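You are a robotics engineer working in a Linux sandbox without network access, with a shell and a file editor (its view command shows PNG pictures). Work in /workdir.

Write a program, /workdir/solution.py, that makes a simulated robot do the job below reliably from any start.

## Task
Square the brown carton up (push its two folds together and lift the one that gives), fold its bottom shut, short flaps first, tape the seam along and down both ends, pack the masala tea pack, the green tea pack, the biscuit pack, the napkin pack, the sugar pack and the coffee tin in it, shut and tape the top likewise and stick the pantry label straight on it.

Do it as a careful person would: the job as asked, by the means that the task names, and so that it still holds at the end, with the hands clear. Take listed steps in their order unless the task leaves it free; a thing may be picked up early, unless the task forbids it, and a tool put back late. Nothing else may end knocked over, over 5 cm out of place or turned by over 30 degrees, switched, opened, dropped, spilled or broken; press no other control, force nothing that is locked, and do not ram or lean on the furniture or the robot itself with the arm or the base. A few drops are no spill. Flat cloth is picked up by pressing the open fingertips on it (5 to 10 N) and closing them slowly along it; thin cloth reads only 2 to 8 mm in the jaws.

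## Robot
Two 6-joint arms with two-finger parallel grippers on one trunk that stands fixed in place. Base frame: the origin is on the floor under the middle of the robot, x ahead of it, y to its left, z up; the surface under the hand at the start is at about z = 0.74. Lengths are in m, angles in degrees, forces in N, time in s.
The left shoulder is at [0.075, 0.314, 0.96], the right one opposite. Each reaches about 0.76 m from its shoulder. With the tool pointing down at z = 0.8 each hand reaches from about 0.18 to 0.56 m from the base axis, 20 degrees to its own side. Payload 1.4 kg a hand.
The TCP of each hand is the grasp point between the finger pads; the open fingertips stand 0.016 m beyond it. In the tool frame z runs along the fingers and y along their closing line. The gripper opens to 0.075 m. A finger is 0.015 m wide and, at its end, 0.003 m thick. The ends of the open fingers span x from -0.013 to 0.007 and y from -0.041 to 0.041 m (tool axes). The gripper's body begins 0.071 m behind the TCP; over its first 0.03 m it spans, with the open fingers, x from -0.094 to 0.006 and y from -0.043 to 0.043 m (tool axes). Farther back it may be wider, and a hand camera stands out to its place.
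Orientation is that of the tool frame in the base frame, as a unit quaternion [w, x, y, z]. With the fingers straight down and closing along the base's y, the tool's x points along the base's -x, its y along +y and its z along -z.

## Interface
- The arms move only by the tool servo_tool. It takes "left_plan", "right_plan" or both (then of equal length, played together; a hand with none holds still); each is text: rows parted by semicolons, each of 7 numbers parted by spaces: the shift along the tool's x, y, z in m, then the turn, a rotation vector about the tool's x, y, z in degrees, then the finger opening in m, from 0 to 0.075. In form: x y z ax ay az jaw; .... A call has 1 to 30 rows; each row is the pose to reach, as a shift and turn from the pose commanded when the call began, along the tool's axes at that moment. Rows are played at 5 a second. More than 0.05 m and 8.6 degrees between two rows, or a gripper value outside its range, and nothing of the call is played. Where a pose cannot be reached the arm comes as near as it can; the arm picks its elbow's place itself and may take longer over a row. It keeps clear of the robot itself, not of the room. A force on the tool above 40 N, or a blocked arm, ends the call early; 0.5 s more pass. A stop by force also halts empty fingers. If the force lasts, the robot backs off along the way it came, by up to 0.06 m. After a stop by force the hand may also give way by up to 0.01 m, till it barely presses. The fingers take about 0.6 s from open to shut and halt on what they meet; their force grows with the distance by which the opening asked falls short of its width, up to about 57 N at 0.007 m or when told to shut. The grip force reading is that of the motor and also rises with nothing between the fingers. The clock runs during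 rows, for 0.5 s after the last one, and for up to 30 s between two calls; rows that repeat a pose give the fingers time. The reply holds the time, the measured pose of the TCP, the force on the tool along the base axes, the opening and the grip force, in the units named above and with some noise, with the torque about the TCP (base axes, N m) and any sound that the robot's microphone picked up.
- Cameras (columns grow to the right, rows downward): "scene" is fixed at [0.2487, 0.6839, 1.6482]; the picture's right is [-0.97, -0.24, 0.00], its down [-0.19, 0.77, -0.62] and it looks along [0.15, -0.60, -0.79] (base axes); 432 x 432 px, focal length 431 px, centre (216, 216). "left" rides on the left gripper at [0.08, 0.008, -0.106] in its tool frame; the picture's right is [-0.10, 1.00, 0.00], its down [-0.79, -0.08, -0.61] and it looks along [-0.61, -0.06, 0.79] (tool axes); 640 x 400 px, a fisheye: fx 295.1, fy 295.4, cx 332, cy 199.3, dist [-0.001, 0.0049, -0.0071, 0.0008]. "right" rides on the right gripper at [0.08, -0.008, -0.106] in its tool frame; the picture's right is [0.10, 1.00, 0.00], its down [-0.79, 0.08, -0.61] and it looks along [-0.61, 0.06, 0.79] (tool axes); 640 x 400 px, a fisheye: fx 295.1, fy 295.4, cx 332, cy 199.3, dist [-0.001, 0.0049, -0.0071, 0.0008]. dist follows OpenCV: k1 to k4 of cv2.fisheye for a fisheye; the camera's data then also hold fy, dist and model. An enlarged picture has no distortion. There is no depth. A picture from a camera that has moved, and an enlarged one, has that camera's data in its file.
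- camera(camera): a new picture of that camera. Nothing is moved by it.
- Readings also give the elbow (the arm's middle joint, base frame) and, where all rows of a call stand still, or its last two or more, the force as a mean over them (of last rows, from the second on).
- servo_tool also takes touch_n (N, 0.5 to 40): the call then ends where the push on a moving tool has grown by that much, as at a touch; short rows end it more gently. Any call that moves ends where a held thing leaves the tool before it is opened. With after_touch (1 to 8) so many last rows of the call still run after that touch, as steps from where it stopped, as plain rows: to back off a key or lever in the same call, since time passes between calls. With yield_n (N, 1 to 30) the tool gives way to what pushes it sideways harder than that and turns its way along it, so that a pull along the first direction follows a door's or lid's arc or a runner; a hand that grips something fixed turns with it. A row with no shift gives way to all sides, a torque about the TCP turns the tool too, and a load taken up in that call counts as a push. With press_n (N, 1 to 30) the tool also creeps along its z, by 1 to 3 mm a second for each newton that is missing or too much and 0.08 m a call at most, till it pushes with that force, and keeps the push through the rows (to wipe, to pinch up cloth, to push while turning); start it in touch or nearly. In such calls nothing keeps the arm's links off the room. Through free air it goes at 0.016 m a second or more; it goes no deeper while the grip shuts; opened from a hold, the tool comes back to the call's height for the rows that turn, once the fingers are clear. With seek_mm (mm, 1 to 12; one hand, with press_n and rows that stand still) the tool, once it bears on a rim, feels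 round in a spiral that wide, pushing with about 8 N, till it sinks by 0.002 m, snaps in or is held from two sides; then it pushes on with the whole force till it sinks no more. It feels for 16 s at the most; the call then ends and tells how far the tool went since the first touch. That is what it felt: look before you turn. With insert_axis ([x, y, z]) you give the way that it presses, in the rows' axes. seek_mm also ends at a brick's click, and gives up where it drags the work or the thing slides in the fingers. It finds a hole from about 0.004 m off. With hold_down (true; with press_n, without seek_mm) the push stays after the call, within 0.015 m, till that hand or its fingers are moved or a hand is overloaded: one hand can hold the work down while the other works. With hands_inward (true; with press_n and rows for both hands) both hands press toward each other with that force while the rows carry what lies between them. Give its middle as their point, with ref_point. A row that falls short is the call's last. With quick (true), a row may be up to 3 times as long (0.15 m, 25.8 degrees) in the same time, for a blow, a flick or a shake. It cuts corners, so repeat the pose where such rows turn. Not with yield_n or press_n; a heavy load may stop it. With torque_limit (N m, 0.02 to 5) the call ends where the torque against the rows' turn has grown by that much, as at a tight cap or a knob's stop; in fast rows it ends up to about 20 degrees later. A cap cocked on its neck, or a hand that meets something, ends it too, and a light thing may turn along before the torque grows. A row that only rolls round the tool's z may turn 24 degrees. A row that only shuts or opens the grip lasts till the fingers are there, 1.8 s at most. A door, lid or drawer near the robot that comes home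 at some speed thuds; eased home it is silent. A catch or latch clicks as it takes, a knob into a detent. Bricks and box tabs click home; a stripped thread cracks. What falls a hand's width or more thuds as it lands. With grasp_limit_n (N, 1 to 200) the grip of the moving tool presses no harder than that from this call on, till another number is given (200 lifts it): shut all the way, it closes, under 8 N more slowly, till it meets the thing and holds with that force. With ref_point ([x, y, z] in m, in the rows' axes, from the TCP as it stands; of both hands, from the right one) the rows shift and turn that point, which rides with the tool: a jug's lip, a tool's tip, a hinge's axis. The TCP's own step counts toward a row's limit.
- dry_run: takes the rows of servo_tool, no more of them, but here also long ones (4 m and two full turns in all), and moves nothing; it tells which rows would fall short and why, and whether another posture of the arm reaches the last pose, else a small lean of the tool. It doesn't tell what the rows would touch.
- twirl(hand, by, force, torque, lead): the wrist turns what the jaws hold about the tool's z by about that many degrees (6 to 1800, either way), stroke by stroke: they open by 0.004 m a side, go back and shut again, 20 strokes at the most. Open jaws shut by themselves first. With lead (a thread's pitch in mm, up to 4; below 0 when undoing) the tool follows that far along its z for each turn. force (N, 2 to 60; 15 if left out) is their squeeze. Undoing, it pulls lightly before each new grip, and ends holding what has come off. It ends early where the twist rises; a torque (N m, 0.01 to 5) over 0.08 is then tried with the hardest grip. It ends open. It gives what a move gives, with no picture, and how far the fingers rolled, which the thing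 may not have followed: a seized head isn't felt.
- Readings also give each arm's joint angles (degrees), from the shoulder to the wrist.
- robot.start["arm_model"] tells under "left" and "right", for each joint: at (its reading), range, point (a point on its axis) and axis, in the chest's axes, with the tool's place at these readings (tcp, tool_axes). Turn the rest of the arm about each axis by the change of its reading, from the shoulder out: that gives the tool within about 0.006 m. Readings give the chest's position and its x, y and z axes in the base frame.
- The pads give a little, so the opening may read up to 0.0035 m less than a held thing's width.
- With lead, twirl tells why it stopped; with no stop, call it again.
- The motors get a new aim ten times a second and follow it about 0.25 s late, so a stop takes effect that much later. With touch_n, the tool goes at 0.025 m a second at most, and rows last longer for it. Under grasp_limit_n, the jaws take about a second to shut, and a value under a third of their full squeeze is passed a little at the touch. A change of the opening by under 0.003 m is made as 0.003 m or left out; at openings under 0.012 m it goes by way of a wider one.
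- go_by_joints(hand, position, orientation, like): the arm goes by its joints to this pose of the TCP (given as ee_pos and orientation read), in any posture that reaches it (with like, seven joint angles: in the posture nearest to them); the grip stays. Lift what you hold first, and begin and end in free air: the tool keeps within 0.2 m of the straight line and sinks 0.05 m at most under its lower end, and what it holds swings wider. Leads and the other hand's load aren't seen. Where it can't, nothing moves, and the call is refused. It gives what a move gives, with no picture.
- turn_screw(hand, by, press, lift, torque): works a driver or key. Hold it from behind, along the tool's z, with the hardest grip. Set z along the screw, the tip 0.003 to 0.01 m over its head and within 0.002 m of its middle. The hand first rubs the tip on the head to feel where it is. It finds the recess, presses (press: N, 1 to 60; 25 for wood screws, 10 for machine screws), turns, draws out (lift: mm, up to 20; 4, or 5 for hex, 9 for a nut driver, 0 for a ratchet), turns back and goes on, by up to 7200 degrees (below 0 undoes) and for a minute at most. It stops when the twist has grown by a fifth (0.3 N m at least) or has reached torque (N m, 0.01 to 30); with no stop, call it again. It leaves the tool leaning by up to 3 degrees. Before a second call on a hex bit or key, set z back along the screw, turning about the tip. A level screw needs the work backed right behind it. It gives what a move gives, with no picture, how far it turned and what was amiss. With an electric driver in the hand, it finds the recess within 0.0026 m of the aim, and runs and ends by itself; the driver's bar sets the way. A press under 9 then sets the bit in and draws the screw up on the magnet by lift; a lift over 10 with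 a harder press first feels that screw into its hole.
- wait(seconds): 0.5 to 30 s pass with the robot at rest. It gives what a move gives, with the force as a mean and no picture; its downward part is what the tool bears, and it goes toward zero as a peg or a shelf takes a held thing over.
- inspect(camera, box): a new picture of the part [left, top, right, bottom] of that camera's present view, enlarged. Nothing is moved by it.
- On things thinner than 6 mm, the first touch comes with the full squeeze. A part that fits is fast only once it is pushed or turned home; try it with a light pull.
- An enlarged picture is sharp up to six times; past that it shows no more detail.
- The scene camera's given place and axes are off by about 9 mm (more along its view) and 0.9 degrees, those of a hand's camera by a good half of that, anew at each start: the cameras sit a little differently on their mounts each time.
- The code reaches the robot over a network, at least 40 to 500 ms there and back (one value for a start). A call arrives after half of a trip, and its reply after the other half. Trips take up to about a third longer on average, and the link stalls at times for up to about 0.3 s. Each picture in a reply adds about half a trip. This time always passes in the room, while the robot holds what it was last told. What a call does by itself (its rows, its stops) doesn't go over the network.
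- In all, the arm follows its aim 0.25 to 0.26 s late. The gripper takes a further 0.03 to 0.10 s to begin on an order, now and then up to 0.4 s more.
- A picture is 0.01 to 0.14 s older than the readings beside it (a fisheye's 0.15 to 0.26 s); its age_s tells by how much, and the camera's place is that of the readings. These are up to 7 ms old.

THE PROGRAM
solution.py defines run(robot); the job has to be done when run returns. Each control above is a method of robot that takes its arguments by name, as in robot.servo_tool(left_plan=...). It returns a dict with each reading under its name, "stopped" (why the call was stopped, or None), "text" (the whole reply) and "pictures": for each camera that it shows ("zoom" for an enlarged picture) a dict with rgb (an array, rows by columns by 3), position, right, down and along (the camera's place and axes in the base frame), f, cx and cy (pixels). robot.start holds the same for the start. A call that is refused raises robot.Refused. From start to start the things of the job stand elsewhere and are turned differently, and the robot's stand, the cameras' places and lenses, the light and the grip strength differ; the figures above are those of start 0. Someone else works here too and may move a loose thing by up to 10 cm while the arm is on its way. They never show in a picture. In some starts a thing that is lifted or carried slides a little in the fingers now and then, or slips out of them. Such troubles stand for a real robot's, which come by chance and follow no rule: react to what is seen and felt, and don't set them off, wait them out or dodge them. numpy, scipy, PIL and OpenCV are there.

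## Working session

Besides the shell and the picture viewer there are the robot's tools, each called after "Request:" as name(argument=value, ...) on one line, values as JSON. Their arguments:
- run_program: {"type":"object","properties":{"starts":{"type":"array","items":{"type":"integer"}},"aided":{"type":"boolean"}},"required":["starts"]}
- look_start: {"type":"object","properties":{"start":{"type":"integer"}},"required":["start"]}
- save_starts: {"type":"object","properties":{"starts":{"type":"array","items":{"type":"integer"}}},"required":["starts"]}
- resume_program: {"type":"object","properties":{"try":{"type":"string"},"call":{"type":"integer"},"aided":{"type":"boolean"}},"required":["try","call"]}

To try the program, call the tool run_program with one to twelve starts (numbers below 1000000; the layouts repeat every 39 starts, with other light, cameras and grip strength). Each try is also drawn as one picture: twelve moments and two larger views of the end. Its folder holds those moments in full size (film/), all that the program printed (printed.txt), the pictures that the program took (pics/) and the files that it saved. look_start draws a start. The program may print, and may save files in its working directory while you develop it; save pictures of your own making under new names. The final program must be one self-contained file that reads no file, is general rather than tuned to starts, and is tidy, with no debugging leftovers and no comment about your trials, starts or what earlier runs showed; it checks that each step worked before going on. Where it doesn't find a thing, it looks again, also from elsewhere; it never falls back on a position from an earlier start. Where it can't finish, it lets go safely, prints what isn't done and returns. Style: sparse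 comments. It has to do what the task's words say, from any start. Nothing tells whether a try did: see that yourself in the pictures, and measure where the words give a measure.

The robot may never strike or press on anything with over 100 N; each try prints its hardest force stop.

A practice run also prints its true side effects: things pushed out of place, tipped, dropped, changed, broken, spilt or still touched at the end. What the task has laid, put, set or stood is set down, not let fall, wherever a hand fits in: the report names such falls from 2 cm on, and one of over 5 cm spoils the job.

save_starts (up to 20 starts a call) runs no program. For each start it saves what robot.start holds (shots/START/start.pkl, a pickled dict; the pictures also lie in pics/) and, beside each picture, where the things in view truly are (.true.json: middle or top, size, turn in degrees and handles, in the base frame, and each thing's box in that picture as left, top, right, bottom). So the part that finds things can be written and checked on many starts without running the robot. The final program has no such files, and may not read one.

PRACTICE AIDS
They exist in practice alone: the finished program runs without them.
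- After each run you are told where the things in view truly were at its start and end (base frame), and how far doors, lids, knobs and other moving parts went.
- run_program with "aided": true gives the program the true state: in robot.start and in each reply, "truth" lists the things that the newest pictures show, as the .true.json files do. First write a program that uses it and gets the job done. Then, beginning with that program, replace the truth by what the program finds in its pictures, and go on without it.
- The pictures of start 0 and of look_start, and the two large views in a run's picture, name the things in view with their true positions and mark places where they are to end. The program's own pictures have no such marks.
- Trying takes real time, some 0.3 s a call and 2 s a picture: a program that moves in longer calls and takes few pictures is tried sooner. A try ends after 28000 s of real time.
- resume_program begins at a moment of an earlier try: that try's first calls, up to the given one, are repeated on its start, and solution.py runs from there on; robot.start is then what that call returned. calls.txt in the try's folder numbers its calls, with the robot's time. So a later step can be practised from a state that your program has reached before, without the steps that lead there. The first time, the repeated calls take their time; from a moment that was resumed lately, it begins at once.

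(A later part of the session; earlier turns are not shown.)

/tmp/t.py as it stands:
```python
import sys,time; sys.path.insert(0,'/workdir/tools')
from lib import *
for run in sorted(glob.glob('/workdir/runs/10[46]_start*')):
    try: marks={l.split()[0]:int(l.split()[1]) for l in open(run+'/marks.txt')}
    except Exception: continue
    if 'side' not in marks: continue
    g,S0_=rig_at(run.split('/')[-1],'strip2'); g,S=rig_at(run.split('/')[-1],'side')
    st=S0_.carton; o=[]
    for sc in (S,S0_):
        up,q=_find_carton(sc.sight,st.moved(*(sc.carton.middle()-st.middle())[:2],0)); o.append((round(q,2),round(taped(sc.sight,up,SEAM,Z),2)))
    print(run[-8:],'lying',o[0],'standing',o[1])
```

```bash
cd /workdir && cat src/i_turn.py src/j_flaps.py src/z_run.py
```

```text
LEANS = np.array([rot(Z, az) @ rot(Y, -tilt) @ frame(-Z, x=-X) @ rot(Z, roll)
                  for az in range(-90, 91, 15) for tilt in range(10, 71, 10) for roll in range(-150, 151, 15)])


def ease(rig, hand, pose, boxes, others=(), shape=hand_shape(0.0)):
    """0 for a pose well within reach and clear of everything, less for a tight one."""
    q, reach = rig.arm[hand].solve(pose)
    if reach < 4:
        return -99
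    balls = rig.arm[hand].balls(q, shape)
    room = min([gap(balls[18:], boxes + FRAME)] + [gap_between(balls, b) for b in others])
    return min(reach - 15, 0) + 1000 * min(room - 0.018, 0)


def plan_tips(rig, hand, side, path, spot, axis, swings):
    """The hand's pose along a path of the carton, with its shut fingertips on a spot of a wall.
    They grip only with their outer edge, so the closing line lies in the plane of the tool's tilt."""
    def at(R, swing, t, away=0.0):
        c = path(t)
        middle, out, _ = c.hinge(side)
        point = middle + c.pose.R @ spot + (CARD / 2 + away) * out
        return against(point, out, rot(axis, np.interp(t, (0, 0.5, 1), swing)) @ R), point, out

    out = path(0.5).hinge(side)[1]
    boxes = {t: path(t).boxes() for t in (0, 0.5, 1)}
    best = (-25, None, None)
    for (k, swing), off, phase, s in itertools.product(enumerate(swings), (50, 57, 44), range(-100, 101, 10), (1, -1)):
        R = frame(-cosd(off) * out - sind(off) * rot(out, phase) @ Z, y=s * out)
        score = -abs(off - 50) / 3 - 4 * k - abs(phase) / 100
        for t in boxes:
            if score > best[0]:
                score += ease(rig, hand, at(R, swing, t)[0], boxes[t]) + min(rig.arm[hand].margin(at(R, swing, t, 0.03)[0]) - 3, 0)
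        best = max(best, (score, R, swing), key=lambda b: b[0])
    if best[1] is None:
        raise Failed('the carton is out of reach')
    if best[0]<-3: print('tips',hand,round(best[0]),best[2],Pose(0*Z,best[1]))
    return functools.partial(at, *best[1:])


def squeeze_along(rig, scene, path, spot, axis, swings, force):
    """Both hands squeeze the carton between their fingertips and take it along a path.
    They turn about the axis by the first of the swings (angles at start, middle and end) that they can."""
    sides = sorted(SIDES, key=lambda side: -path(0.5).hinge(side)[1][1])[::3]
    tips = {hand: plan_tips(rig, hand, side, path, spot, axis, swings) for hand, side in zip(HANDS, sides)}

    def at(hand, t, away=0.0, push=0.0):
        pose, point, out = tips[hand](t, away)
        return rig.arm[hand].braced(pose, [(point, push * out)])

    meet(rig, scene, {h: at(h, 0, 0.025) for h in HANDS})
    rig.move(**{h: [at(h, 0), at(h, 0, 0, force)] for h in HANDS}, speed=0.05)
    steps = np.linspace(0, 1, 3 + round(angle(path(0).pose.R, path(1).pose.R) / 10))[1:]
    rig.move(**{h: [at(h, t, 0, force) for t in steps] for h in HANDS}, speed=0.06, spin=25)
    rig.move(**{h: [at(h, 1), at(h, 1, 0.03)] for h in HANDS}, speed=0.06)
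    scene.carton = path(1)


def shove(rig, scene, dx, dy, turn):
    carton = scene.carton

    def path(t):
        c = carton.moved(0, 0, t * turn)
        return c.moved(*(carton.middle() - c.middle())[:2] + t * vec(dx, dy), 0)

    squeeze_along(rig, scene, path, -HIGH / 2 * Z, Z, [vec(-turn, 0, turn) * share for share in (0.5, 0.4, 0.3)], 4)


def tip_over(rig, scene):
    """Rolls the carton over its far edge, with the fingertips on its end walls as an axle."""
    carton, spot = scene.carton, vec(-0.035, 0, -0.044)
    ahead, axis, _ = carton.pose.R.T
    edge = vec(WIDE / 2, 0, -carton.depth)

    def reach(a):
        return (rot(Y, a) @ (spot - edge))[0]

    def path(t):
        a = 90 * t
        slid = reach(a) - reach(0) - (reach(np.clip(a, 22, 72)) - reach(22))
        return carton.at(Pose(carton.pose @ edge - slid * ahead, rot(axis, a) @ carton.pose.R) @ Pose(-edge))

    squeeze_along(rig, scene, path, spot, axis, [(-lead, 0, 0) for lead in (48, 40, 30)], 7)
    scene.carton = Carton(Pose(scene.carton.pose @ (-HIGH * Z), rot(Z, carton.yaw()) @ LYING), shut=True)


def bring(rig, scene, goal, near=0.015, askew=5, **free):
    """Slides the carton till its middle and its yaw are those of the goal; half turns go clockwise."""
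    for _ in range(9):
        yaw = scene.carton.yaw()
        miss, turn = (goal.p - scene.carton.middle())[:2], wrap(yaw_of(goal) - yaw + 60) - 60
        if np.linalg.norm(miss) < near and abs(turn) < askew:
            return
        way = math.copysign(1, turn)
        lag = 3 * (abs(turn) > 3)
        shove(rig, scene, *miss, way * (lag + min(abs(turn), 57 - (way * yaw + 12) % 45)))
        see_carton(rig, scene, **free)
    raise Failed('the carton could not be brought into place')


def stand_up(rig, scene, goal):
    """Pinches the upper flap of the lying carton, swings that end up and sets the carton down. True if the flap was held to the end."""
    carton = scene.carton
    crease = Pose(carton.hinge('far')[0], rot(Z, carton.yaw()))
    foot = crease @ vec(carton.depth, 0, -WIDE)

    def raised(a, lift=0.0):
        R = crease.R @ rot(Y, a)
        return Pose(foot - R @ vec(carton.depth, 0, -WIDE) + lift * Z, R)

    def carried(a, end, lift):
        p = raised(a, lift).p
        p[:2] = raised(15).p[:2] + (end - raised(15).p[:2]) * max((a - 15) / 75, 0) ** 1.5
        return Pose(p, raised(a).R)

    def pinch(K, pitch, way, jaw=0.0, back=0.0):
        R = K.R @ rot(Y, pitch)
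        grip = K @ (-FLAP * X) + (0.03 - back) * R[:, 0] + max(jaw / 2 - 0.008, 0) * R[:, 2]
        return Pose(grip, frame(R @ rot(Z, way[0]) @ X, y=way[1] * R[:, 2]))

    def path(way, end):
        swing = [pinch(carried(a, end, 0.012), max(30 - a, 0) / 2, way) for a in (25, 40, 55, 70, 82, 90)]
        return [pinch(crease, 30, way, 0.06, 0.05), pinch(crease, 30, way, 0.06), pinch(raised(15), 15, way)] + swing + [pinch(carried(90, end, -0.004), 0, way)]

    options = []
    for hand, swerve, flip, short in itertools.product(HANDS, (-40, -30, -20, 20, 30, 40), (1, -1), (0, 0.02, 0.04)):
        end = goal.p[:2] + (WIDE / 2 - short) * crease.R[:2, 0]
        poses = path((swerve, flip), end)
        reach = rig.arm[hand].margin(*poses)
        if reach > 4:
            room = min(rig.clearance(hand, p, scene.boxes('carton'), 0.06) for p in poses[:3])
            options.append((min(reach, 12) + 1000 * min(room, 0.018) - 200 * short - abs(swerve) / 10, hand, poses, end))
    if not options:
        raise Failed('the flap to lift the carton by is out of reach')
    _, hand, poses, end = max(options, key=lambda o: o[0])
    rest(rig, scene, HANDS[hand == 'left'])
    rig.travel(hand, poses[0], scene.boxes(), jaw=0.06)
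    rig.move(**{hand: poses[1]}, speed=0.06)
    rig.move(**{hand: [(poses[2], 0.012), 0.0, 0.0, 0.0, 0.0]}, speed=0.06, grasp_limit_n=25); rp(rig,'pinched')
    if 0.0015 < rig.width(hand) < 0.007:
        rig.move(**{hand: poses[3:-1]}, speed=0.08, spin=25) or rig.move(**{hand: poses[-1]}, speed=0.04); rp(rig,'down')
        scene.carton = carton.at(Pose([*goal.p[:2], TABLE + carton.depth], crease.R)).moved(*end - WIDE / 2 * crease.R[:2, 0] - goal.p[:2], 0)
    else:
        rig.move(**{hand: (poses[1], 0.06)}, speed=0.06)
    held = 0.0015 < rig.width(hand) < 0.007 and not rig.ended
    rig.move(**{hand: [0.035, 0.035, 0.035, rig.cmd[hand] @ Pose(-0.055 * Z)]}, speed=0.08)
    return held


def open_on_top(rig, scene):
    """Feels for a wall over the carton's middle; with one end shut it has the same outline standing as lying."""
    above = reaching(rig, 'left', vec(*scene.carton.middle()[:2], TABLE + WIDE + 0.06))
    if above is None:
        raise Failed('the carton is out of reach')
    rest(rig, scene, 'right')
    rig.travel('left', above, scene.boxes(), jaw=0.0)
    met = rig.touch('left', -Z, 0.07)
    rig.move(left=above)
    return not met


def set_on_end(rig, scene, goal):
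    scene.creased = []
    for _ in range(5):
        lying = scene.carton
        if not lying.lying():
            return
        held = stand_up(rig, scene, goal)
        standing = scene.carton
        see_carton(rig, scene, *[lying] * (not held), skews=None if lying.shut else (0,))
        if lying.shut and not held and not standing.lying():
            state = standing if open_on_top(rig, scene) else lying
            scene.carton = state.moved(*(scene.carton.middle() - state.middle())[:2], 0)
            see_carton(rig, scene)
    raise Failed('the carton could not be stood up')


def lay_down(rig, scene):
    for _ in range(4):
        if scene.carton.lying():
            return
        bring(rig, scene, scene.bench, near=0.02, askew=6)
        standing = scene.carton
        tip_over(rig, scene)
        see_carton(rig, scene)
        upright = find_carton(scene.sight, standing.moved(*(scene.carton.middle() - standing.middle())[:2], 0))[0]; print('tape on top',taped(scene.sight, upright, SEAM, Z))
        if taped(scene.sight, upright, SEAM, Z) > 0.7:
            scene.carton = upright
    raise Failed('the carton could not be turned over')


CREASED, SHUT, OVER_GOODS, DOUBLED = 48, 94, 122, 145


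def ramp_of(R, out):
    """Slope of the shut fingers' underside, from the tip inward, and the point on it that meets a flap's edge."""
    p = FINGERS @ R.T
    depth = p @ (cosd(30) * Z + sind(30) * out)
    tip, back = p[depth[:6].argmin()], p[18 + depth[18:24].argmin()]
    inward, up = (tip - back) @ out, back[2] - tip[2]
    if math.hypot(inward, up) < 0.027:
        return 90.0, None
    return math.degrees(math.atan2(up, inward)) % 360, tip + (back - tip) * 0.02 / math.hypot(inward, up)


def on_flap(hinge, out, R, a):
    """The hand's pose and its point of touch with the flap folded by a: first on its edge, then on its face."""
    up, face = cosd(a) * Z - sind(a) * out, sind(a) * Z + cosd(a) * out
    slope, point = ramp_of(R, out)
    if a < 90 - slope:
        touch = hinge + FLAP * up
        return Pose(touch - point, R), touch
    touch = hinge + 0.062 * up + CARD / 2 * face
    return against(touch, face, R), touch


def plan_crease(rig, scene, hand, side, others):
    """The place on the hinge and the hand's axes for pressing a flap over by its edge."""
    middle, out, half = scene.carton.hinge(side)
    along, boxes, arm = cross(Z, out), scene.boxes('carton') + scene.carton.boxes(but=side), rig.arm[hand]
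    options = []
    for R in LEANS:
        slope = ramp_of(R, out)[0]
        if 25 < slope < 58 and arm.margin(on_flap(middle + 0.03 * Z, out, R, 0)[0]) > 6:
            give = arm.give(on_flap(middle, out, R, 0)[0], cosd(slope) * Z + sind(slope) * out)
            for shift in (0, -0.03, 0.03):
                hinge = middle + shift * along
                score = min(ease(rig, hand, on_flap(hinge, out, R, a)[0], boxes, others) for a in (0, CREASED))
                options.append((score - abs(slope - 42) / 2 - 100 * abs(shift) - 15000 * half * give, hinge, R))
    if not options:
        raise Failed(f'the {side} flap is out of reach')
    return max(options, key=lambda o: o[0])


def plan_stop(rig, scene, hand, side, aim, others):
    """A pose in which the hand backs this wall, as nearly opposite the aim as may be."""
    middle, out, half = scene.carton.hinge(side)
    along, boxes = cross(Z, out), scene.boxes()
    wanted = (aim - middle) @ along
    options = []
    for shift in np.clip(wanted + vec(0, -0.03, 0.03, -0.06, 0.06), 0.025 - half, half - 0.025):
        point = middle + shift * along - 0.022 * Z + CARD / 2 * out
        for R in LEANS[LEANS[:, :, 2] @ out < 0.1][::2]:
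            pose = against(point, out, R)
            options.append((ease(rig, hand, pose, boxes, others) - 150 * abs(shift - wanted) - 3 * R[2, 2], pose, point))
    return max(options, key=lambda o: o[0])


def crease_flap(rig, scene, side, hand, backed=True):
    """One hand breaks the flap's crease by pressing on its edge, while the other may back the opposite wall."""
    other, carton = HANDS[hand == 'left'], scene.carton
    score, hinge, R = plan_crease(rig, scene, hand, side, [] if backed else [rig.balls[other]])
    _, out, half = carton.hinge(side)
    slope = ramp_of(R, out)[0]

    def at(a, moment=0.0, lift=0.0):
        pose, touch = on_flap(hinge + lift * Z, out, R, a)
        lean = slope - np.interp(a, (15, CREASED), (3, 15))
        force = 2 * half * moment / (FLAP * sind(lean + a)) * (cosd(lean) * Z + sind(lean) * out)
        return rig.arm[hand].braced(pose, [(touch, force)]), force @ out

    def backing(push=0.0, away=0.0):
        return {other: rig.arm[other].braced(stop.shifted(-away * out), [(point, -max(push - 2.0, 0) * out)])} if backed else {}

    print('fold', side, round(score), Pose(hinge, R), round(slope))
    if backed:
        pusher = [rig.arm[hand].balls(rig.arm[hand].solve(at(a)[0])[0], hand_shape(0.0)) for a in (0, CREASED)]
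        s2, stop, point = plan_stop(rig, scene, other, SIDES[SIDES.index(side) ^ 1], hinge, pusher); print('stop', round(s2), stop)
        meet(rig, scene, backing(away=0.02) | {hand: at(0, lift=0.03)[0]})
    else:
        rig.travel(hand, at(0, lift=0.03)[0], scene.boxes(), jaw=0.0)
    rig.move(**{hand: at(0)[0]}, **backing(), speed=0.06)
    for a, moment in ((0, 1.0), (12, 2.8), (30, 2.8), (CREASED, 2.2), (CREASED, 3.2), (CREASED, 4.2), (CREASED, 5.2)):
        pose, push = at(a, moment)
        rig.move(**{hand: pose}, **backing(push), speed=0.06)
        behind = (rig.pose(hand).p - at(CREASED)[0].p) @ (cosd(slope) * Z + sind(slope) * out)
        if a == CREASED or not backed: rp(rig,f'{side} {moment} {behind:.3f}')
        if rig.ended or (a == CREASED or not backed) and behind < 0.006:
            break
    rig.move(**{hand: at(30)[0]}, **backing(), speed=0.08)
    rig.move(**{hand: at(10, lift=0.035)[0]}, **backing(away=0.02), speed=0.08)
    carton.flaps[side] = CREASED / 2
    scene.creased += [side] * int(behind < 0.006)


def creased(scene, side):
    """Goes by the flap's lean and by how often it was felt to give."""
    return scene.carton.flaps[side] + 10 * scene.creased.count(side) > 16


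def leaning(carton, hand, tilt, lean):
    """Fingers closing across the carton, the hand tilted to its own side and leaning toward the robot."""
    s = 1 if hand == 'left' else -1
    return carton.pose.R @ rot(Y, -lean) @ rot(X, -s * tilt) @ frame(-Z, x=s * Y)


def pressing(rig, carton, hand, side, a, moment=0.0, lift=0.0, pin=False):
    """The command with which a hand holds a flap at this angle against this moment for each metre of its crease.
    To pin a short flap it keeps low and near the crease, out of the way of the long ones."""
    middle, out, half = carton.hinge(side)
    short = side in ('left', 'right')
    lever, tilt, lean = (0.036, 60, 0) if pin else (0.064, 30 if short else 42, 12)
    middle = middle + carton.pose.R[:, 1] * (0 if short else 0.045 if hand == 'left' else -0.045)
    up, face = cosd(a) * Z - sind(a) * out, sind(a) * Z + cosd(a) * out
    touch = middle + lever * up + CARD / 2 * face + lift * Z
    pose = against(touch, face, leaning(carton, hand, tilt, lean))
    return rig.arm[hand].braced(pose, [(touch, 2 * half * moment / lever * face)])


def press_flaps(rig, scene, jobs):
    """The hands press creased flaps down, each (side, angle), and keep them there till the folds have set."""
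    carton, moment = scene.carton, dict.fromkeys(jobs, 1.7)

    def both(*steps, speed=0.06):
        rig.move(**{h: [pressing(rig, carton, h, side, min(a, end - back), *more) for a, back, *more in steps]
                    for h, (side, end) in jobs.items()}, speed=speed)

    def behind(hand, a):
        side = jobs[hand][0]
        return (rig.pose(hand).p - pressing(rig, carton, hand, side, a).p) @ (sind(a) * Z + cosd(a) * carton.hinge(side)[1])

    first = max(min(carton.flaps[side] for side, _ in jobs.values()) - 24, 0)
    meet(rig, scene, {h: pressing(rig, carton, h, side, first, 0, 0.01) for h, (side, _) in jobs.items()})
    both((max(first, 25), 0, 0.3), (max(first, 42), 0, 1.2))
    for a in (54, 66, 78):
        for _ in range(4 * (a > first)):
            rig.move(**{h: pressing(rig, carton, h, side, a, moment[h]) for h, (side, _) in jobs.items()}, speed=0.06); rp(rig,f'press {a} {[(round(moment[h],1),round(1000*behind(h,a))) for h in jobs]}')
            slow = [h for h in jobs if behind(h, a) > 0.006 and moment[h] < 3.5]
            moment.update({h: moment[h] + 0.5 for h in slow})
            if not slow:
                break
    both((90, 0, 1.8), (115, 0, 1.6), (160, 0, 1.6))
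    rig.wait(25)
    rp(rig,f'held {jobs} lag {[round(1000*behind(h,j[1])) for h,j in jobs.items()]}')
    both((160, 25), (160, 50), (45, 0, 0, 0.01), (30, 0, 0, 0.04), speed=0.08); rp(rig,'rest')
    carton.flaps.update({side: 0.6 * end for side, end in jobs.values()})


def fold_pair(rig, scene, jobs):
    """Creases two opposite flaps and presses them till they keep half of their fold or more."""
    sides = [side for side, _ in jobs.values()]
    for more in (0, 3, 6):
        if scene.carton.shut or min(scene.carton.flaps['left'], scene.carton.flaps['right']) > 80:
            bring(rig, scene, scene.bench, near=0.03, askew=8)
        for hand in sorted(jobs, key=lambda hand: jobs[hand][0] != 'far'):
            for _ in range(3):
                if not creased(scene, jobs[hand][0]):
                    crease_flap(rig, scene, jobs[hand][0], hand)
                    see_carton(rig, scene, flaps=sides)
            if not creased(scene, jobs[hand][0]):
                raise Failed(f'the {jobs[hand][0]} flap could not be creased')
        press_flaps(rig, scene, {hand: (side, end + more) for hand, (side, end) in jobs.items()})
        scene.carton.skew = 0.0
        see_carton(rig, scene, flaps=sides)
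        if all(scene.carton.flaps[side] > 0.72 * end - 22.5 for side, end in jobs.values()):
            return
    raise Failed('the flaps do not stay folded')


def trap_right_flap(rig, scene):
    """The goods keep the right flap from being folded far enough to stay flat, so a hand holds it till the long flaps lean over it."""
    def pin(a, moment=0.0, lift=0.0):
        return pressing(rig, scene.carton, 'right', 'right', a, moment, lift, pin=True)

    for _ in range(3):
        bring(rig, scene, scene.bench, near=0.02, askew=6)
        meet(rig, scene, {'right': pin(60, 0, 0.02), 'left': sided('left', *SURVEY[-1])})
        rig.settle('right', pin(60, 0, 0.02), within=0.003)
        rig.move(right=[pin(80, 0.3), pin(102, 1.0)], speed=0.06); rp(rig,'pinned')
        scene.carton.flaps['right'] = 85
        for side in ('far', 'near'):
            if not creased(scene, side):
                crease_flap(rig, scene, side, 'left', backed=False)
        rig.move(right=[pin(80), pin(60, 0, 0.02)], speed=0.06); rp(rig,'unpinned')
        see_carton(rig, scene, flaps=('near', 'far'))
        if creased(scene, 'far') and creased(scene, 'near'):
            return
    raise Failed('the right flap does not stay under the long ones')


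def fold_bottom_short(rig, scene):
    fold_pair(rig, scene, {'left': ('left', DOUBLED), 'right': ('right', DOUBLED)})


def fold_top_short(rig, scene):
    fold_pair(rig, scene, {'left': ('left', DOUBLED), 'right': ('right', OVER_GOODS)})
    trap_right_flap(rig, scene)


def fold_long(rig, scene):
    fold_pair(rig, scene, {'left': ('near', SHUT), 'right': ('far', SHUT)})


STEPS = (('make room', make_room),
         ('square the carton up', square_up),
         ('stand it on end', lambda rig, scene: set_on_end(rig, scene, scene.bench)),
         ('fold the short bottom flaps', fold_bottom_short),
         ('fold the long bottom flaps', fold_long),
         ('tape the bottom from one end', tape_end),
         ('turn the carton round', half_turn),
         ('tape the bottom from the other end', tape_end),
         ('lay the carton on its side', lay_down),
         ('stand it on its bottom', lambda rig, scene: set_on_end(rig, scene, scene.stowage)),
         ('pack the goods', pack),
         ('fold the short top flaps', fold_top_short),
         ('fold the long top flaps', fold_long),
         ('tape the top from one end', tape_end),
         ('turn the carton round again', half_turn),
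         ('tape the top from the other end', tape_end),
         ('put the tape gun back', return_gun),
         ('stick the label on', stick_label),
         ('take the hands away', rest))


def get_clear(rig, scene):
    """Sets down whatever a hand holds and takes both hands away."""
    for hand in HANDS:
        rig.rebase(hand)
        if rig.load[hand] is not None or rig.width(hand) > rig.jaw[hand] + 0.001:
            rig.weight[hand] = None
            rig.touch(hand, -Z, 0.3)
            let_go(rig, hand, min(OPEN, rig.width(hand) + 0.02))
            rig.move(**{hand: rig.pose(hand).shifted(0.08 * Z)}, speed=0.06)
    for hand in cramped_first(rig, scene, HANDS) if scene else ():
        try:
            rest(rig, scene, hand)
        except Failed:
            rig.move(**{hand: rig.pose(hand).shifted(0.08 * Z)}, speed=0.06)


def attempt(rig, scene, name, step):
    """Does a step. After a mishap the hands get clear, the carton is looked at and the step is begun anew."""
    for _ in range(2):
        try:
            return step(rig, scene)
        except (Failed, rig.robot.Refused) as mishap:
            print(f'Trying again to {name}: {mishap}.')
            get_clear(rig, scene)
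            if scene.carton is not None:
                see_carton(rig, scene)
    return step(rig, scene)


def run(robot):
    rig, scene, todo = Rig(robot), None, list(STEPS)
    try:
        scene = take_stock(rig)
        while todo:
            attempt(rig, scene, *todo[0])
            todo.pop(0)
    except Exception as mishap:
        print(f'Stopped: {mishap}. Not done: {", ".join(name for name, _ in todo)}.')
        with contextlib.suppress(robot.Refused):
            get_clear(rig, scene)
    else:
        print('The carton is packed, taped and labelled.')
```

```bash
cd /workdir && cat src/d_vision.py; cat tools/lib.py; cat exp/full.py
```

```text
# Colours are (log red/green, log blue/green) against the table's grey: two ends of a range and its width.
TINTS = {'grey': ((0.03, -0.04), (-0.04, 0.06), 0.07), 'card': ((0.2, -0.27), (0.32, -0.47), 0.08),
         'red': ((0.35, -0.14), (1.3, -0.12), 0.17), 'green': ((-0.2, -0.25), (-0.7, -0.55), 0.11),
         'orange': ((0.42, -0.58), (0.58, -1.2), 0.09), 'yellow': ((0.18, -0.62), (0.26, -1.4), 0.08),
         'blue': ((-0.16, 0.22), (-0.6, 0.55), 0.1)}
CORNERS = np.array(list(itertools.product((-1, 1), repeat=3)), float)
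TABLETOP = np.stack(np.meshgrid(np.arange(0.14, 0.92, 0.005), np.arange(-0.76, 0.56, 0.005), [0.0], indexing='ij'), -1)[:, :, 0]


def table_colour(views):
    """The median colour of the bare table in these pictures."""
    points = TABLETOP[24:100:2, 50:230:2] + TABLE * Z
    colours = np.vstack([v.sample(points)[v.sample(points, v.free.astype(np.uint8)) > 0] for v in views]).astype(float)
    return np.median(colours[np.ptp(colours, axis=1) < 0.3 * colours.max(1)], axis=0)


class Patch(View):
    """Part of a hand's picture, sorted by colour: round a point without distortion, or on given points."""

    def __init__(self, view, grey, centre=None, radius=None, size=128, points=None):
        if points is None:
            d = centre - view.pose.p
            R, spread = frame(d, x=view.pose.R[:, 0]), min(radius / math.sqrt(max(d @ d - radius ** 2, 1e-6)), 2.0)
            super().__init__(dict(rgb=view.rgb, position=view.pose.p, along=R[:, 2], right=R[:, 0], f=size / 2 / spread, cx=size / 2, cy=size / 2))
            points = view.pose.p + self.rays(np.stack(np.indices((size, size))[::-1], -1))
        self.rgb = view.sample(points, cv2.GaussianBlur(view.rgb, (0, 0), 0.6))
        self.free = view.sample(points, view.free.astype(np.float32)) > 0.99
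        logs = np.log((self.rgb + 6.0) / (grey + 6.0))
        self.tint = logs[..., ::2] - logs[..., 1:2]
        self.light = logs[..., 1]
        self.dark = np.clip((-0.75 - logs.max(2)) / 0.2 + 0.5, 0, 1)
        plain = self.free & (self.like('grey') > 0.5) & (self.dark < 0.5)
        self.light = self.light - (np.clip(np.median(self.light[plain]), -0.3, 0.2) if plain.sum() > 200 else 0)
        self.white = np.clip((self.light - 0.13) / 0.14, 0, 1) * (np.linalg.norm(self.tint, axis=2) < 0.3)
        self.cream = self.white * np.clip((self.tint[..., 0] - self.tint[..., 1] - 0.035) / 0.03, 0, 1) * np.clip((0.42 - self.light) / 0.1, 0, 1)
        self.table = self.like('grey') * (1 - self.white) * np.clip((self.light + 0.6) / 0.3, 0, 1)

    def like(self, *names):
        """For each pixel, from 0 to 1, whether it has one of these colours."""
        total = 0
        for name in names:
            a, b, width = map(np.array, TINTS[name])
            t = np.clip((self.tint - a) @ (b - a) / ((b - a) @ (b - a)), 0, 1)
            total = np.maximum(total, np.clip(1.5 - np.linalg.norm(self.tint - a - t[..., None] * (b - a), axis=2) / width, 0, 1))
        return total

    def cover(self, parts):
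        mask = np.zeros(self.free.shape, np.uint8)
        for part in parts:
            cv2.fillConvexPoly(mask, cv2.convexHull(np.clip(self.project(part) * 16, -1e5, 1e5).astype(np.int32)), 1, shift=4)
        return mask


def climb(score, x, step, finest=0.05):
    """Pattern search for the highest score."""
    x, step, best, size = np.array(x, float), np.array(step, float), score(x), 1.0
    random = np.random.default_rng(0)
    while size > finest:
        before = best
        for d in np.vstack([np.eye(len(x)), random.normal(size=(len(x), len(x))) * 0.6]) * step * size:
            for sign in (1, -1):
                moved = False
                while (s := score(x + sign * d)) > best:
                    x, best, moved = x + sign * d, s, True
                if moved:
                    break
        size *= 0.5 if best <= before + 1e-4 * abs(before) else 0.9
    return x, best


class Fit:
    """Moves a shape of convex parts till it covers the most evidence (+1 for the thing, -1 against it, 0 unknown).
    With a doubt, only the first part minds evidence against it that is stronger than that."""

    def __init__(self, patches, evidence, shape, starts, step, prior=None, doubt=None):
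        maps = [(evidence(p) * p.free).astype(np.float32) for p in patches]
        area = sum(p.cover(shape(starts[0])).sum() for p in patches) + 1.0
        layers = [(p, m, None) for p, m in zip(patches, maps)]
        if doubt:
            layers = [layer for p, m, _ in layers for layer in ((p, np.maximum(m, -doubt), None), (p, np.minimum(m + doubt, 0), 1))]

        def score(x):
            parts = shape(x)
            return sum(np.vdot(p.cover(parts[:n]), m) for p, m, n in layers) / area - (prior(x) if prior else 0)

        def mean(pairs):
            return sum(np.vdot(c, m) for c, m in pairs) / (sum(np.vdot(c, np.abs(m)) for c, m in pairs) + 30)

        starts = sorted(starts, key=score, reverse=True)[:3]
        rough = max((climb(score, x, step, 0.4) for x in starts), key=lambda r: r[1])[0]
        self.x = climb(score, rough, np.array(step) / 2, 0.07)[0]
        parts = shape(self.x)
        rings = [cv2.dilate(c, np.ones((9, 9), np.uint8)) - cv2.dilate(c, np.ones((3, 3), np.uint8)) for c in (p.cover(parts) for p in patches)]
        self.inside = mean([(p.cover(parts[:n]), m) for p, m, n in layers])
        self.quality = (self.inside - mean(list(zip(rings, maps)))) / 2


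def flat(x, z):
    return Pose([x[0], x[1], z], rot(Z, x[2]))


def yaw_of(pose):
    return math.degrees(math.atan2(pose.R[1, 0], pose.R[0, 0]))


def box_of(pose, part):
    return pose @ Pose((part.max(0) + part.min(0)) / 2), np.ptp(part, axis=0) / 2


def drum(radius, low, high, centre=(0, 0)):
    return np.array([(centre[0] + radius * cosd(a), centre[1] + radius * sind(a), z) for a in range(0, 360, 20) for z in (low, high)])


def block(low, high):
    return (vec(*low) + high) / 2 + CORNERS * (vec(*high) - low) / 2


class Sight:
    """A set of pictures in which things are looked for."""

    def __init__(self, rig, views):
        self.views, self.grey = views, rig.grey
        self.levels = {}

    def blank(self, parts):
        """Leaves out of the pictures what these convex shapes hide."""
        for view, part in itertools.product(self.views, parts):
            hull = cv2.convexHull(view.project(np.linspace(part[:, None], part[None], 5).reshape(-1, 3)).astype(np.int32))
            view.free = cv2.fillConvexPoly(view.free.astype(np.uint8), hull, 0) > 0

    def worth(self, view, points):
        d = view.pose.p - points
        far = np.linalg.norm(d, axis=-1)
        return view.sample(points, view.free.astype(np.float32)) * np.clip(d[..., 2] / far, 0.05, 1) / np.maximum(far, 0.25)

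    def patches(self, centre, radius, size=128, most=4):
        points = centre + 0.5 * radius * CORNERS[None] * (1, 1, 0.3)
        worth = [(w > 0).mean() ** 2 * w.mean() for w in (self.worth(v, points) for v in self.views)]
        chosen = [self.views[k] for k in np.argsort(worth)[::-1][:most] if worth[k] >= 0.2 * max(worth)]
        return [Patch(v, self.grey[v.hand], centre, radius, size) for v in chosen]

    def plan(self, z, measure):
        """A map of the table at this height with the mean, over the pictures, of what the measure gives."""
        if z not in self.levels:
            points = TABLETOP + z * Z
            self.levels[z] = [(Patch(v, self.grey[v.hand], points=points), self.worth(v, points) ** 2) for v in self.views]
        return sum(measure(p) * w for p, w in self.levels[z]) / (sum(w for _, w in self.levels[z]) + 0.3)


def peaks(plan, width, count=3):
    plan = cv2.GaussianBlur(plan, (0, 0), width / 0.005)
    found = []
    for _ in range(count):
        at = TABLETOP.reshape(-1, 3)[plan.argmax()]
        if found and plan.max() < 0.3 * found[0][1]:
            break
        found.append((at[:2], plan.max()))
        plan = plan * (np.linalg.norm(TABLETOP - at, axis=2) > 3 * width)
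    return [at for at, _ in found]


def outside(boxes, margin=0.0):
    """The cells of the table's map that lie under none of these boxes."""
    taken = np.zeros(TABLETOP.shape[:2], np.uint8)
    for pose, half in boxes:
        cells = (pose @ (CORNERS * (half + margin)) - TABLETOP[0, 0])[:, 1::-1] / 0.005
        cv2.fillConvexPoly(taken, cv2.convexHull(np.round(cells * 8).astype(np.int32)), 1, shift=3)
    return taken == 0


def search(sight, evidence, shape, places, yaws, z, radius, size=128, step=0.01, doubt=None):
    """The best fit of a shape that rests on the table, from any of these places and turns."""
    fits = [Fit(sight.patches(vec(*at[:2], z), radius, size), evidence, lambda x: [flat(x, z) @ part for part in shape],
                [vec(*at[:2], yaw) for yaw in yaws], (step, step, 10), doubt=doubt) for at in places]
    best = max(fits, key=lambda f: f.quality)
    return flat(best.x, z), best.quality


TIN = 'coffee tin'
GOODS = {'masala tea pack': ('red', vec(0.085, 0.046, 0.040)), 'green tea pack': ('green', vec(0.085, 0.046, 0.040)),
         'biscuit pack': ('orange', vec(0.090, 0.040, 0.030)), TIN: ('yellow', vec(0.050, 0.050, 0.041)),
         'sugar pack': ('blue', vec(0.062, 0.042, 0.034)), 'napkin pack': ('blue', vec(0.088, 0.050, 0.026))}
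GUN_HEIGHT, LABEL_HEIGHT = TABLE + 0.029, 0.815
GUN = [drum(0.053, -0.024, 0.024), block((-0.19, -0.039, -0.015), (-0.062, -0.015, 0.015))]
GUN_HEAD = block((0.04, -0.072, -0.027), (0.118, 0, 0.027))
SHEET_TOP = 0.011
SHEET = [block((-0.1355, -0.2965, 0), (0.1355, 0.1265, SHEET_TOP))]
LABEL, FEEDER = block((-0.057, -0.038, 0), (0.057, 0.038, 0)), block((-0.034, -0.059, -0.075), (0.086, 0.059, 0))


def find_good(sight, name, taken=(), near=None):
    """A good on the table or, if its last pose is given, near that and at that height."""
    colour, size = GOODS[name]
    pale = name not in (TIN, 'biscuit pack')
    z = TABLE + size[2] / 2 if near is None else near.p[2]

    def evidence(p):
        own = np.maximum(p.like(colour), pale * (p.white - p.cream))
        return cv2.morphologyEx(own - p.table - p.cream - p.like('card') * (0.3 if colour == 'red' else 1), cv2.MORPH_CLOSE, np.ones((5, 5)))

    body = drum(size[0] / 2, -size[2] / 2, size[2] / 2) if name == TIN else CORNERS * size / 2
    shape = [body[1::2], body]
    if near is not None:
        pose, quality = search(sight, evidence, shape, [near.p], yaw_of(near) + vec(-30, -15, 0, 15, 30), z, 0.08, 128, 0.006, 0.1)
        if quality > 0.78:
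            return pose, quality
    plan = sight.plan(round(z, 2) + 0.01, lambda p: p.like(colour)) * outside(taken, 0.008)
    if name == 'napkin pack':
        plan = sight.plan(round(z, 2) + 0.01, lambda p: p.white - p.cream) * np.minimum(cv2.GaussianBlur(plan, (0, 0), 4), 0.05) * outside(taken, 0.015)
    plan = plan * (1 if near is None else np.linalg.norm(TABLETOP[..., :2] - near.p[:2], axis=2) < 0.15)
    return search(sight, evidence, shape, peaks(plan, 0.015), range(0, 180, 20), z, 0.085, 96, 0.008, 0.1)


def gun_colours(p):
    return p.like('red', 'orange') - p.table - p.like('card')


def find_gun(sight, taken=(), near=None):
    if near is not None:
        return search(sight, gun_colours, GUN, [near.p], yaw_of(near) + vec(-20, -10, 0, 10, 20), GUN_HEIGHT, 0.2, 256, 0.008)
    ring = cv2.GaussianBlur(sight.plan(TABLE + 0.05, lambda p: p.like('orange')), (0, 0), 7)
    plan = sight.plan(TABLE + 0.05, lambda p: p.like('red')) * ring * outside(taken) * (TABLETOP[..., 1] < -0.1)
    return search(sight, gun_colours, GUN, peaks(plan, 0.025, 2), range(0, 360, 10), GUN_HEIGHT, 0.22, 192)


def find_sheet(sight, near=None):
    centre = peaks(sight.plan(TABLE + 0.005, lambda p: p.like('card')), 0.08, 1)[0] if near is None else near @ (-0.085 * Y)
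    yaws = range(-80, 91, 10) if near is None else yaw_of(near) + vec(-20, -10, 0, 10, 20)
    pose, quality = search(sight, lambda p: 2 * p.like('card') - 1 + p.dark, [SHEET[0] + 0.085 * Y], [centre], yaws, TABLE, 0.3, 256)
    return pose @ Pose(0.085 * Y), quality


def find_label(sight, near=None):
    if near is None:
        dark = cv2.GaussianBlur(sight.plan(LABEL_HEIGHT, lambda p: p.dark), (0, 0), 9)
        plan = sight.plan(LABEL_HEIGHT, lambda p: p.white) * dark * (TABLETOP[..., 0] > 0.4) * (TABLETOP[..., 1] < 0)
    places = peaks(plan, 0.025, 2) if near is None else [near]
    return search(sight, lambda p: 2 * np.clip(p.light / 0.3 + 0.5, 0, 1) - 1, [LABEL], places, range(-80, 91, 10), LABEL_HEIGHT, 0.085, 128, 0.008)
import glob,json,sys,pickle,os
from PIL import Image
src=''.join(open(f).read() for f in sorted(glob.glob('/workdir/src/*.py')))+open('/workdir/exp/dev.py').read()+open('/workdir/exp/dev2.py').read()
exec(compile(src,'lib','exec'))
def load(png):
    d=json.load(open(png[:-4]+'.json')); d['rgb']=np.array(Image.open(png).convert('RGB')); return View(d)
def save(a,f='/tmp/m.png'): Image.fromarray(np.asarray(a,np.uint8)).save(f)
def lastrun(): return sorted(glob.glob('/workdir/runs/*'))[-1]
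def truths(s):
    T={}
    for c in ['scene','right','left']:
        for t in json.load(open(f'/workdir/shots/{s}/pics/000_{c}.true.json'))['things']: T[t['name']]=t
    return T
def start(s): return pickle.load(open(f'/workdir/shots/{s}/start.pkl','rb'))
S0=start(0)
ARM={h:Arm(S0['arm_model'][h],np.array(S0['chest position'])) for h in HANDS}
ITEMS=['masala tea pack','green tea pack','biscuit pack','napkin pack','sugar pack','coffee tin']
def carton0(s):
    T=truths(s)
    if 'brown carton' in T: c=T['brown carton']; return Pose([*c['centre'][:2],TABLE],rot(Z,c['yaw']+90))
    for n,off in (('left wall',(0,.04)),('back wall',(0,-.17))):
        t=T.get('brown carton '+n)
        if t:
            R=rot(Z,math.degrees(math.atan2(-t['axis'][1],-t['axis'][0]))); return Pose(vec(*t['centre'][:2],TABLE)-R@vec(*off,0),R)
def surveyed(run):
    """offline rig, calibrated views, seen points, truth"""
    S,pics,T=pickle.load(open(f'/workdir/runs/{run}/survey.pkl','rb'))
    class Rb: start=S
    g=_Rig(Rb); views=[]
    for h,p,jaw in pics[:14]:
        v=View(p); v.hand,v.jaw,v.read=h,jaw,v.pose@g.given[h].inv(); views.append(g.place(v))
    f=f'/workdir/runs/{run}/calib.pkl'
    if os.path.exists(f):
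        z,m,pts=pickle.load(open(f,'rb'))
        for h in HANDS: g.arm[h].zero=z[h]; g.mount[h]=Pose(*m[h])
        for v in views: g.place(v)
    else:
        pts=calibrate(g,views); pickle.dump(({h:g.arm[h].zero for h in HANDS},{h:(g.mount[h].p,g.mount[h].R) for h in HANDS},pts),open(f,'wb'))
    return g,views,pts,T
def boxlines(im,v,P,half,col=(255,0,255),k=1):
    c=np.array(list(itertools.product((-1,1),repeat=3)))*half
    for i,j in itertools.combinations(range(8),2):
        if (c[i]!=c[j]).sum()==1: cv2.polylines(im,[np.round((v.project(P@np.linspace(c[i],c[j],8))+.5)*k*8-4).astype(np.int32)],False,col,1,cv2.LINE_AA,3)
def grid(ims,cols):
    ims=list(ims)+[0*ims[0]]*(-len(ims)%cols); return np.vstack([np.hstack(ims[k:k+cols]) for k in range(0,len(ims),cols)])
import builtins; print=builtins.print
np.set_printoptions(suppress=True,linewidth=200,precision=3)
BaseRig=_Rig
def stocked(run):
    """offline rig, calibrated views, points, truth from either kind of survey"""
    f=f'/workdir/runs/{run}/stocked.pkl'
    if os.path.exists(f): return thaw(pickle.load(open(f,'rb')))
    if os.path.exists(f'/workdir/runs/{run}/stock.pkl'):
        g,views,touches,T=thaw(pickle.load(open(f'/workdir/runs/{run}/stock.pkl','rb'))); pts=calibrate(g,views,touches)
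    else:
        g,views,pts,T=surveyed(run); g.grey={h:table_colour([v for v in views if v.hand==h]) for h in HANDS}
    pickle.dump(freeze((g,views,pts,T)),open(f,'wb')); return g,views,pts,T
def hand_view(g,png,hand='left',jaw=OPEN):
    v=load(png); v.hand,v.jaw,v.read=hand,jaw,v.pose@g.given[hand].inv(); return g.place(v)
def rig_at(run,tag):
    c,n,(g,S)=thaw(pickle.load(open(f'/workdir/runs/{run}/mark_{tag}.pkl','rb'))); return g,S
TAGS='room square stands bshort flaps strip1 half strip2 side upright packed tshort top strip3 half2 strip4 gun label end'.split()
STAGES=[(t,(lambda g,S,n=n,f=f: attempt(g,S,n,globals().get(f.__name__,f)))) for t,(n,f) in zip(TAGS,STEPS)]
STOP=None
def run(robot):
    drive(robot,STAGES,stop=STOP)
```

```bash
cd /workdir && sed -i 's/^from lib import \*/from lib import *; import lib/; s/_find_carton(/lib._find_carton(/' /tmp/t.py && grep -n "find_carton" exp/dev*.py; time python3 /tmp/t.py; cat exp/dev2.py
```

```text
exp/dev2.py:67:_find_carton=find_carton
exp/dev2.py:68:def find_carton(sight,guess,**k):
exp/dev2.py:69:    r=_find_carton(sight,guess,**k); LOOKS.append(r[1])
_start40 lying (np.float32(0.82), np.float64(0.82)) standing (np.float32(0.88), np.float64(1.0))
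_start41 lying (np.float32(0.9), np.float64(0.0)) standing (np.float32(0.91), np.float64(1.0))
_start45 lying (np.float32(0.89), np.float64(0.8)) standing (np.float32(0.89), np.float64(1.0))
_start47 lying (np.float32(0.92), np.float64(0.0)) standing (np.float32(0.87), np.float64(1.0))
_start50 lying (np.float32(0.89), np.float64(0.0)) standing (np.float32(0.87), np.float64(1.0))
_start55 lying (np.float32(0.89), np.float64(0.75)) standing (np.float32(0.89), np.float64(1.0))
_start56 lying (np.float32(0.9), np.float64(0.9)) standing (np.float32(0.87), np.float64(1.0))
start105 lying (np.float32(0.85), np.float64(0.0)) standing (np.float32(0.83), np.float64(1.0))
start106 lying (np.float32(0.87), np.float64(0.0)) standing (np.float32(0.91), np.float64(1.0))
start110 lying (np.float32(0.76), 0.0) standing (np.float32(0.9), np.float64(1.0))
start112 lying (np.float32(0.91), np.float64(0.0)) standing (np.float32(0.87), np.float64(1.0))
_start97 lying (np.float32(0.87), np.float64(0.0)) standing (np.float32(0.93), np.float64(1.0))
_start98 lying (np.float32(0.86), np.float64(0.0)) standing (np.float32(0.89), np.float64(1.0))


# ---- dev layer 2: logging robot, state snapshots
import time
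def freeze(v):
    if isinstance(v,dict): return {k:freeze(x) for k,x in v.items()}
    if isinstance(v,(list,tuple)): return type(v)(freeze(x) for x in v)
    if type(v).__name__ in globals() and isinstance(globals()[type(v).__name__],type) and hasattr(v,'__dict__'):
        return {'__c':type(v).__name__,**{k:freeze(x) for k,x in v.__dict__.items() if k not in('robot','rig') and not callable(x)}}
    return v
def thaw(v):
        d={k:thaw(x) for k,x in v.items() if k!='__c'}
        if '__c' not in v: return d
        o=object.__new__(globals()[v['__c']]); o.__dict__.update(d); return o
    if isinstance(v,(list,tuple)): return type(v)(thaw(x) for x in v)
    return v
class Spy:
    def __init__(s,robot): s.r=robot; s.start=robot.start; s.T=dict(truth(robot.start)); s.now=dict(s.T); s.n=0; s.t0=time.time()
    def __getattr__(s,k):
        f=getattr(s.r,k)
        if k=='Refused' or not callable(f): return f
        def call(**a):
            r=f(**a); s.n+=1; s.now=truth(r); s.T.update(s.now); return r
        return call
def mark(g,tag,*state):
    """snapshot for resuming: resume at the printed call"""
    g.wait(0.5) if hasattr(g,'wait') else setattr(g,'last',g.robot.wait(seconds=0.5))
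    pickle.dump((g.last['clock'],g.robot.n,freeze((g,)+state)),open(f'mark_{tag}.pkl','wb'))
    print(f'[{tag} call {g.robot.n} t={g.last["clock"]:.0f} real {time.time()-g.robot.t0:.0f}]')
def restore(robot,run,tag):
    c,n,st=pickle.load(open(f'/workdir/runs/{run}/mark_{tag}.pkl','rb')); st=thaw(st); g=st[0]
    g.__dict__.setdefault('weight',dict.fromkeys(HANDS)); g.heard=''
    st[1].__dict__.setdefault('creased',[])
    old={h:g.reading(h) for h in HANDS}; g.robot=Spy(robot); g.robot.n=n; g.last=robot.start
    d=max(np.linalg.norm(g.reading(h).p-old[h].p) for h in HANDS)
    if d>0.002: print('RESUME MISMATCH',d)
    return st
def keepviews(g,tag,views):
    pickle.dump((freeze(views),dict(g.robot.T),g.grey,dict(g.robot.now)),open(f'views_{tag}.pkl','wb'))
def off(P,Q,per=360): return f"{np.round((P.p-Q.p)[:2]*1000).astype(int).tolist()} {wrap(yaw_of(P)-yaw_of(Q),per):.1f}"
def true_sheet(T):
    P=carton_pose({n:t for n,t in T.items()})[0]; return Pose([*P.p[:2],TABLE],rot(Z,yaw_of(P)))
def scene_errors(S,T):
    t=T['pantry label']; o=['label '+off(S.label,Pose(t['centre'],rot(Z,t['yaw']+90)),180),'gun '+off(S.gun,gun_truth(T))]
    if S.sheet is not None: o.append('sheet '+off(S.sheet,true_sheet(T),180))
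    o+=[n[:3]+' '+off(P,Pose(T[n]['centre'],rot(Z,T[n]['yaw'])),180 if 'tin' not in n else .01) for n,P in S.goods.items()]
    print(' | '.join(o))
Rig=_Rig
def rp(g,tag):
    print(' ',tag,*[f"{h[0]} F{np.round(g.force(h)).astype(int).tolist()} w{g.width(h)}" for h in HANDS if np.linalg.norm(g.force(h))>2.5 or g.jaw[h]==0],cstate(g.robot.now),(g.ended or '')[:50])
def true_good(g,n):
    t=g.robot.T[n]; return Pose(t['centre'],rot(Z,t['yaw']))
def traced(name,say):
    f=globals()[name]
    def w(*a,**k):
        r=f(*a,**k); s=say(r,*a,**k)
        if s: print(f't{a[0].last["clock"]:.0f} c{a[0].robot.n} {name}',s,(a[0].ended or '')[:60])
        return r
    globals()[name]=w
def carton_err(g,C):
    try: M,th=carton_mid(g.robot.now)
    except Exception: return 'unseen'
    y=M.R[:,1]; z=M.R[:,0]*np.sign(M.R[:,0]@C.pose.R[:,2]); y=y*np.sign(y@C.pose.R[:,1]); e=M.R@vec(0,-cosd(th),sind(th)); x=cross(y,z); e*=np.sign(e@x)
    return f"at {np.round(C.middle(),3).tolist()} yaw {C.yaw():.1f} err {np.round(1000*(C.middle()-M.p)).astype(int).tolist()} {wrap(C.yaw()-math.degrees(math.atan2(-y[0],y[1])),180):.1f} skew {C.skew:.1f}/{math.degrees(math.asin(e@y)):.1f} {[round(v) for v in C.flaps.values()]} {flaps(g.robot.now)}"
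LOOKS=[]
_find_carton=find_carton
def find_carton(sight,guess,**k):
    r=_find_carton(sight,guess,**k); LOOKS.append(r[1])
    pickle.dump(freeze((sight.views,sight.grey,guess,k,r,SPY[0].now)),open(f'carton_{SPY[0].n:04d}.pkl','wb')); return r
SPY=[]
_si=Spy.__init__
def _init(s,robot): _si(s,robot); SPY[:]=[s]
Spy.__init__=_init
per=lambda n: .01 if n==TIN else 180
traced('see_good',lambda r,g,S,n,h: f"{n[:3]} {r} err {off(S.goods[n],true_good(g,n),per(n))}")
traced('pick',lambda r,g,S,n,h,way: f"{n[:3]} {h} {way} {r is not None} w {g.width(h)} inhand {np.round(1000*(g.pose(h).inv()@true_good(g,n).p)).astype(int).tolist()} believed {r and np.round(1000*r.inv().p).astype(int).tolist()}")
traced('put',lambda r,g,S,n,h,grip,goal: f"{n[:3]} {r} {np.round(goal.p,3).tolist()} err {off(goal,true_good(g,n),per(n))}")
traced('drag',lambda r,g,S,n,h,R,goal: f"{n[:3]} {h} err {off(goal,true_good(g,n),per(n))}")
traced('see_sheet',lambda r,g,S: f"{np.round(r.p[:2],3).tolist()} {yaw_of(r):.0f} err {off(r,true_sheet(g.robot.now))}")
traced('see_carton',lambda r,g,S,*a,**k: f"q{max(LOOKS[-1-len(a):]):.2f} "+carton_err(g,r))
def _und(r,g,S): scene_errors(S,g.robot.T); return str(r)
traced('undisturbed',_und)
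def grip_truth(g):
    return gun_full(g,g.robot.T).inv()@g.pose('right')
def gs(g,S,tag,grip,file='log.txt'):
    s=''
    if 'red tape gun' in g.robot.now:
        G=gun_full(g,g.robot.now); P=G.inv()@g.pose('right')
        s=f"a{math.degrees(math.atan2(P.R[0,2],-P.R[2,2])):.0f} tcp{np.round(1000*P.p).astype(int).tolist()}"
        try:
            O=Pose(carton_mid(g.robot.T)[0].p+HIGH/2*Z,S.carton.pose.R); s+=f" true{np.round(1000*(O.inv()@(G@ROLLER))).astype(int).tolist()} C{np.round(1000*O.p).astype(int).tolist()}"
        except Exception: pass
    with open(file,'a') as f: builtins.print(' ',tag,s,'F',np.round(g.force('right')).astype(int).tolist(),' '.join(str(v) for k,v in g.last.items() if 'sound' in k or 'heard' in k),(g.ended or '')[:90],file=f)
traced('grasp_gun',lambda r,g,S,grip: f"{r} w {g.width('right')} gun {np.round(S.gun.p,3).tolist()} {yaw_of(S.gun):.0f} err {off(S.gun,gun_truth(g.robot.T))}")
import traceback,builtins
_play=Rig.play
def _logged(g,rows,**k):
    r=_play(g,rows,**k)
    with open('trace.txt','a') as f: builtins.print(g.robot.n,f"t{g.last['clock']:.0f}",'>'.join([s.name for s in traceback.extract_stack()[-6:-2] if s.name not in('w','<lambda>')][-2:]),*[f"{h[0]}{np.round(1000*g.pose(h).p).astype(int).tolist()}F{np.round(g.force(h)).astype(int).tolist()}w{1000*g.width(h):.0f}".replace(' ','') for h in rows],cstate(g.robot.now),file=f)
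    if r: print(f'STOP c{g.robot.n}',[f.name for f in traceback.extract_stack()[-5:-2]],r.replace('approached as far as the arm can','')[:170],[g.joints(h).round().astype(int).tolist() for h in rows])
    return r
Rig.play=_logged
def print(*a,**k):
    with open('log.txt','a') as f: builtins.print(*a,**k,file=f)
def resumed(robot):
    s=robot.start; best=None
    for f in sorted(glob.glob(f'/workdir/runs/*_start{start_no()}/marks.txt'),reverse=True):
        for line in open(f):
            tag,call,clock,*p=line.split()
            d=abs(float(clock)-s['clock'])*.002+np.abs(np.array(p,float)-(s['left_ee_pos']+s['right_ee_pos'])).max()
            if best is None or d<best[0]-2e-4: best=(d,f.split('/')[-2],tag)
    print('resume',best); return best[2],restore(robot,*best[1:])
_mark=mark
def mark(g,tag,*state):
    _mark(g,tag,*state)
    with open('marks.txt','a') as f: builtins.print(tag,g.robot.n,g.last['clock'],*g.last['left_ee_pos'],*g.last['right_ee_pos'],file=f)
_calibrate=calibrate
def calibrate(g,views,touches=()):
    if touches and SPY: pickle.dump(freeze((g,views,touches,g.robot.T)),open('stock.pkl','wb'))
    return _calibrate(g,views,touches)
def drive(robot,steps,stop=None):
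    """steps: list of (tag, function(rig, scene))"""
    tag='stock'
    try:
        if robot.start.get('clock'): tag,(g,S)=resumed(robot)
        else:
            g=Rig(Spy(robot)); S=take_stock(g); scene_errors(S,g.robot.T); mark(g,'stock',S)
        tags=['stock']+[t for t,_ in steps]
        for tag,f in steps[tags.index(tag):]:
            f(g,S); mark(g,tag,S)
            if tag==stop: break
        builtins.print('ok',tag)
    except Exception as e:
        print([(f.name,f.line[:60]) for f in traceback.extract_tb(e.__traceback__)[-3:]],repr(e)); builtins.print('FAILED',tag,repr(e)[:150])
def good_in(g,S,n):
    t=g.robot.now.get(n)
    if not t: return 'unseen'
    try: M=carton_mid(g.robot.T)[0]; p=S.carton.pose.R.T@(np.array(t['centre'])-M.p)
    except Exception: return 'nocarton'
    return f"in{np.round(1000*p[:2]).astype(int).tolist()} h{1000*(t['centre'][2]-GOODS[n][1][2]/2-TABLE-FLOOR):.0f} yaw{wrap(t['yaw']+90-S.carton.yaw(),180):.0f} tilt{t.get('tilt','')}"
traced('stow',lambda r,g,S,n,grip: f"{n[:3]} {r} "+' | '.join(f'{m[:3]} {good_in(g,S,m)}' for m in list(SLOTS)[:list(SLOTS).index(n)+1]))
def ls(g,tag,pic=None):
    t=g.robot.now.get('pantry label')
    print(' ',tag,t and (t['centre'],t['yaw'],t['tilt'],t['size'],t['foot_top_z'],'inhand',np.round(1000*(g.pose('right').inv()@t['centre'])).astype(int).tolist()),*[f"{h[0]} F{np.round(g.force(h)).astype(int).tolist()} w{g.width(h)}" for h in HANDS],[v for k,v in g.last.items() if 'sound' in k or 'heard' in k],(g.ended or '')[:60])
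    if pic is not None:
        v=View(g.robot.start['pictures']['scene']) if 'scene' in g.robot.start.get('pictures',{}) else View(g.robot.camera(camera='scene')['pictures']['scene'])
        c=v.project(pic[None])[0]; r=42; g.robot.inspect(camera='scene',box=[int(c[0]-r),int(c[1]-r),int(c[0]+r),int(c[1]+r)])
def snap(g,hand='left',r=70):
    g.look(hand); v=View(g.robot.camera(camera='scene')['pictures']['scene']); c=v.project((g.pose(hand).p+.08*Z)[None])[0]
    g.robot.inspect(camera='scene',box=[int(c[0]-r),int(c[1]-r),int(c[0]+r),int(c[1]+r)])
real	0m4.432s
user	0m4.255s
sys	0m0.349s
```

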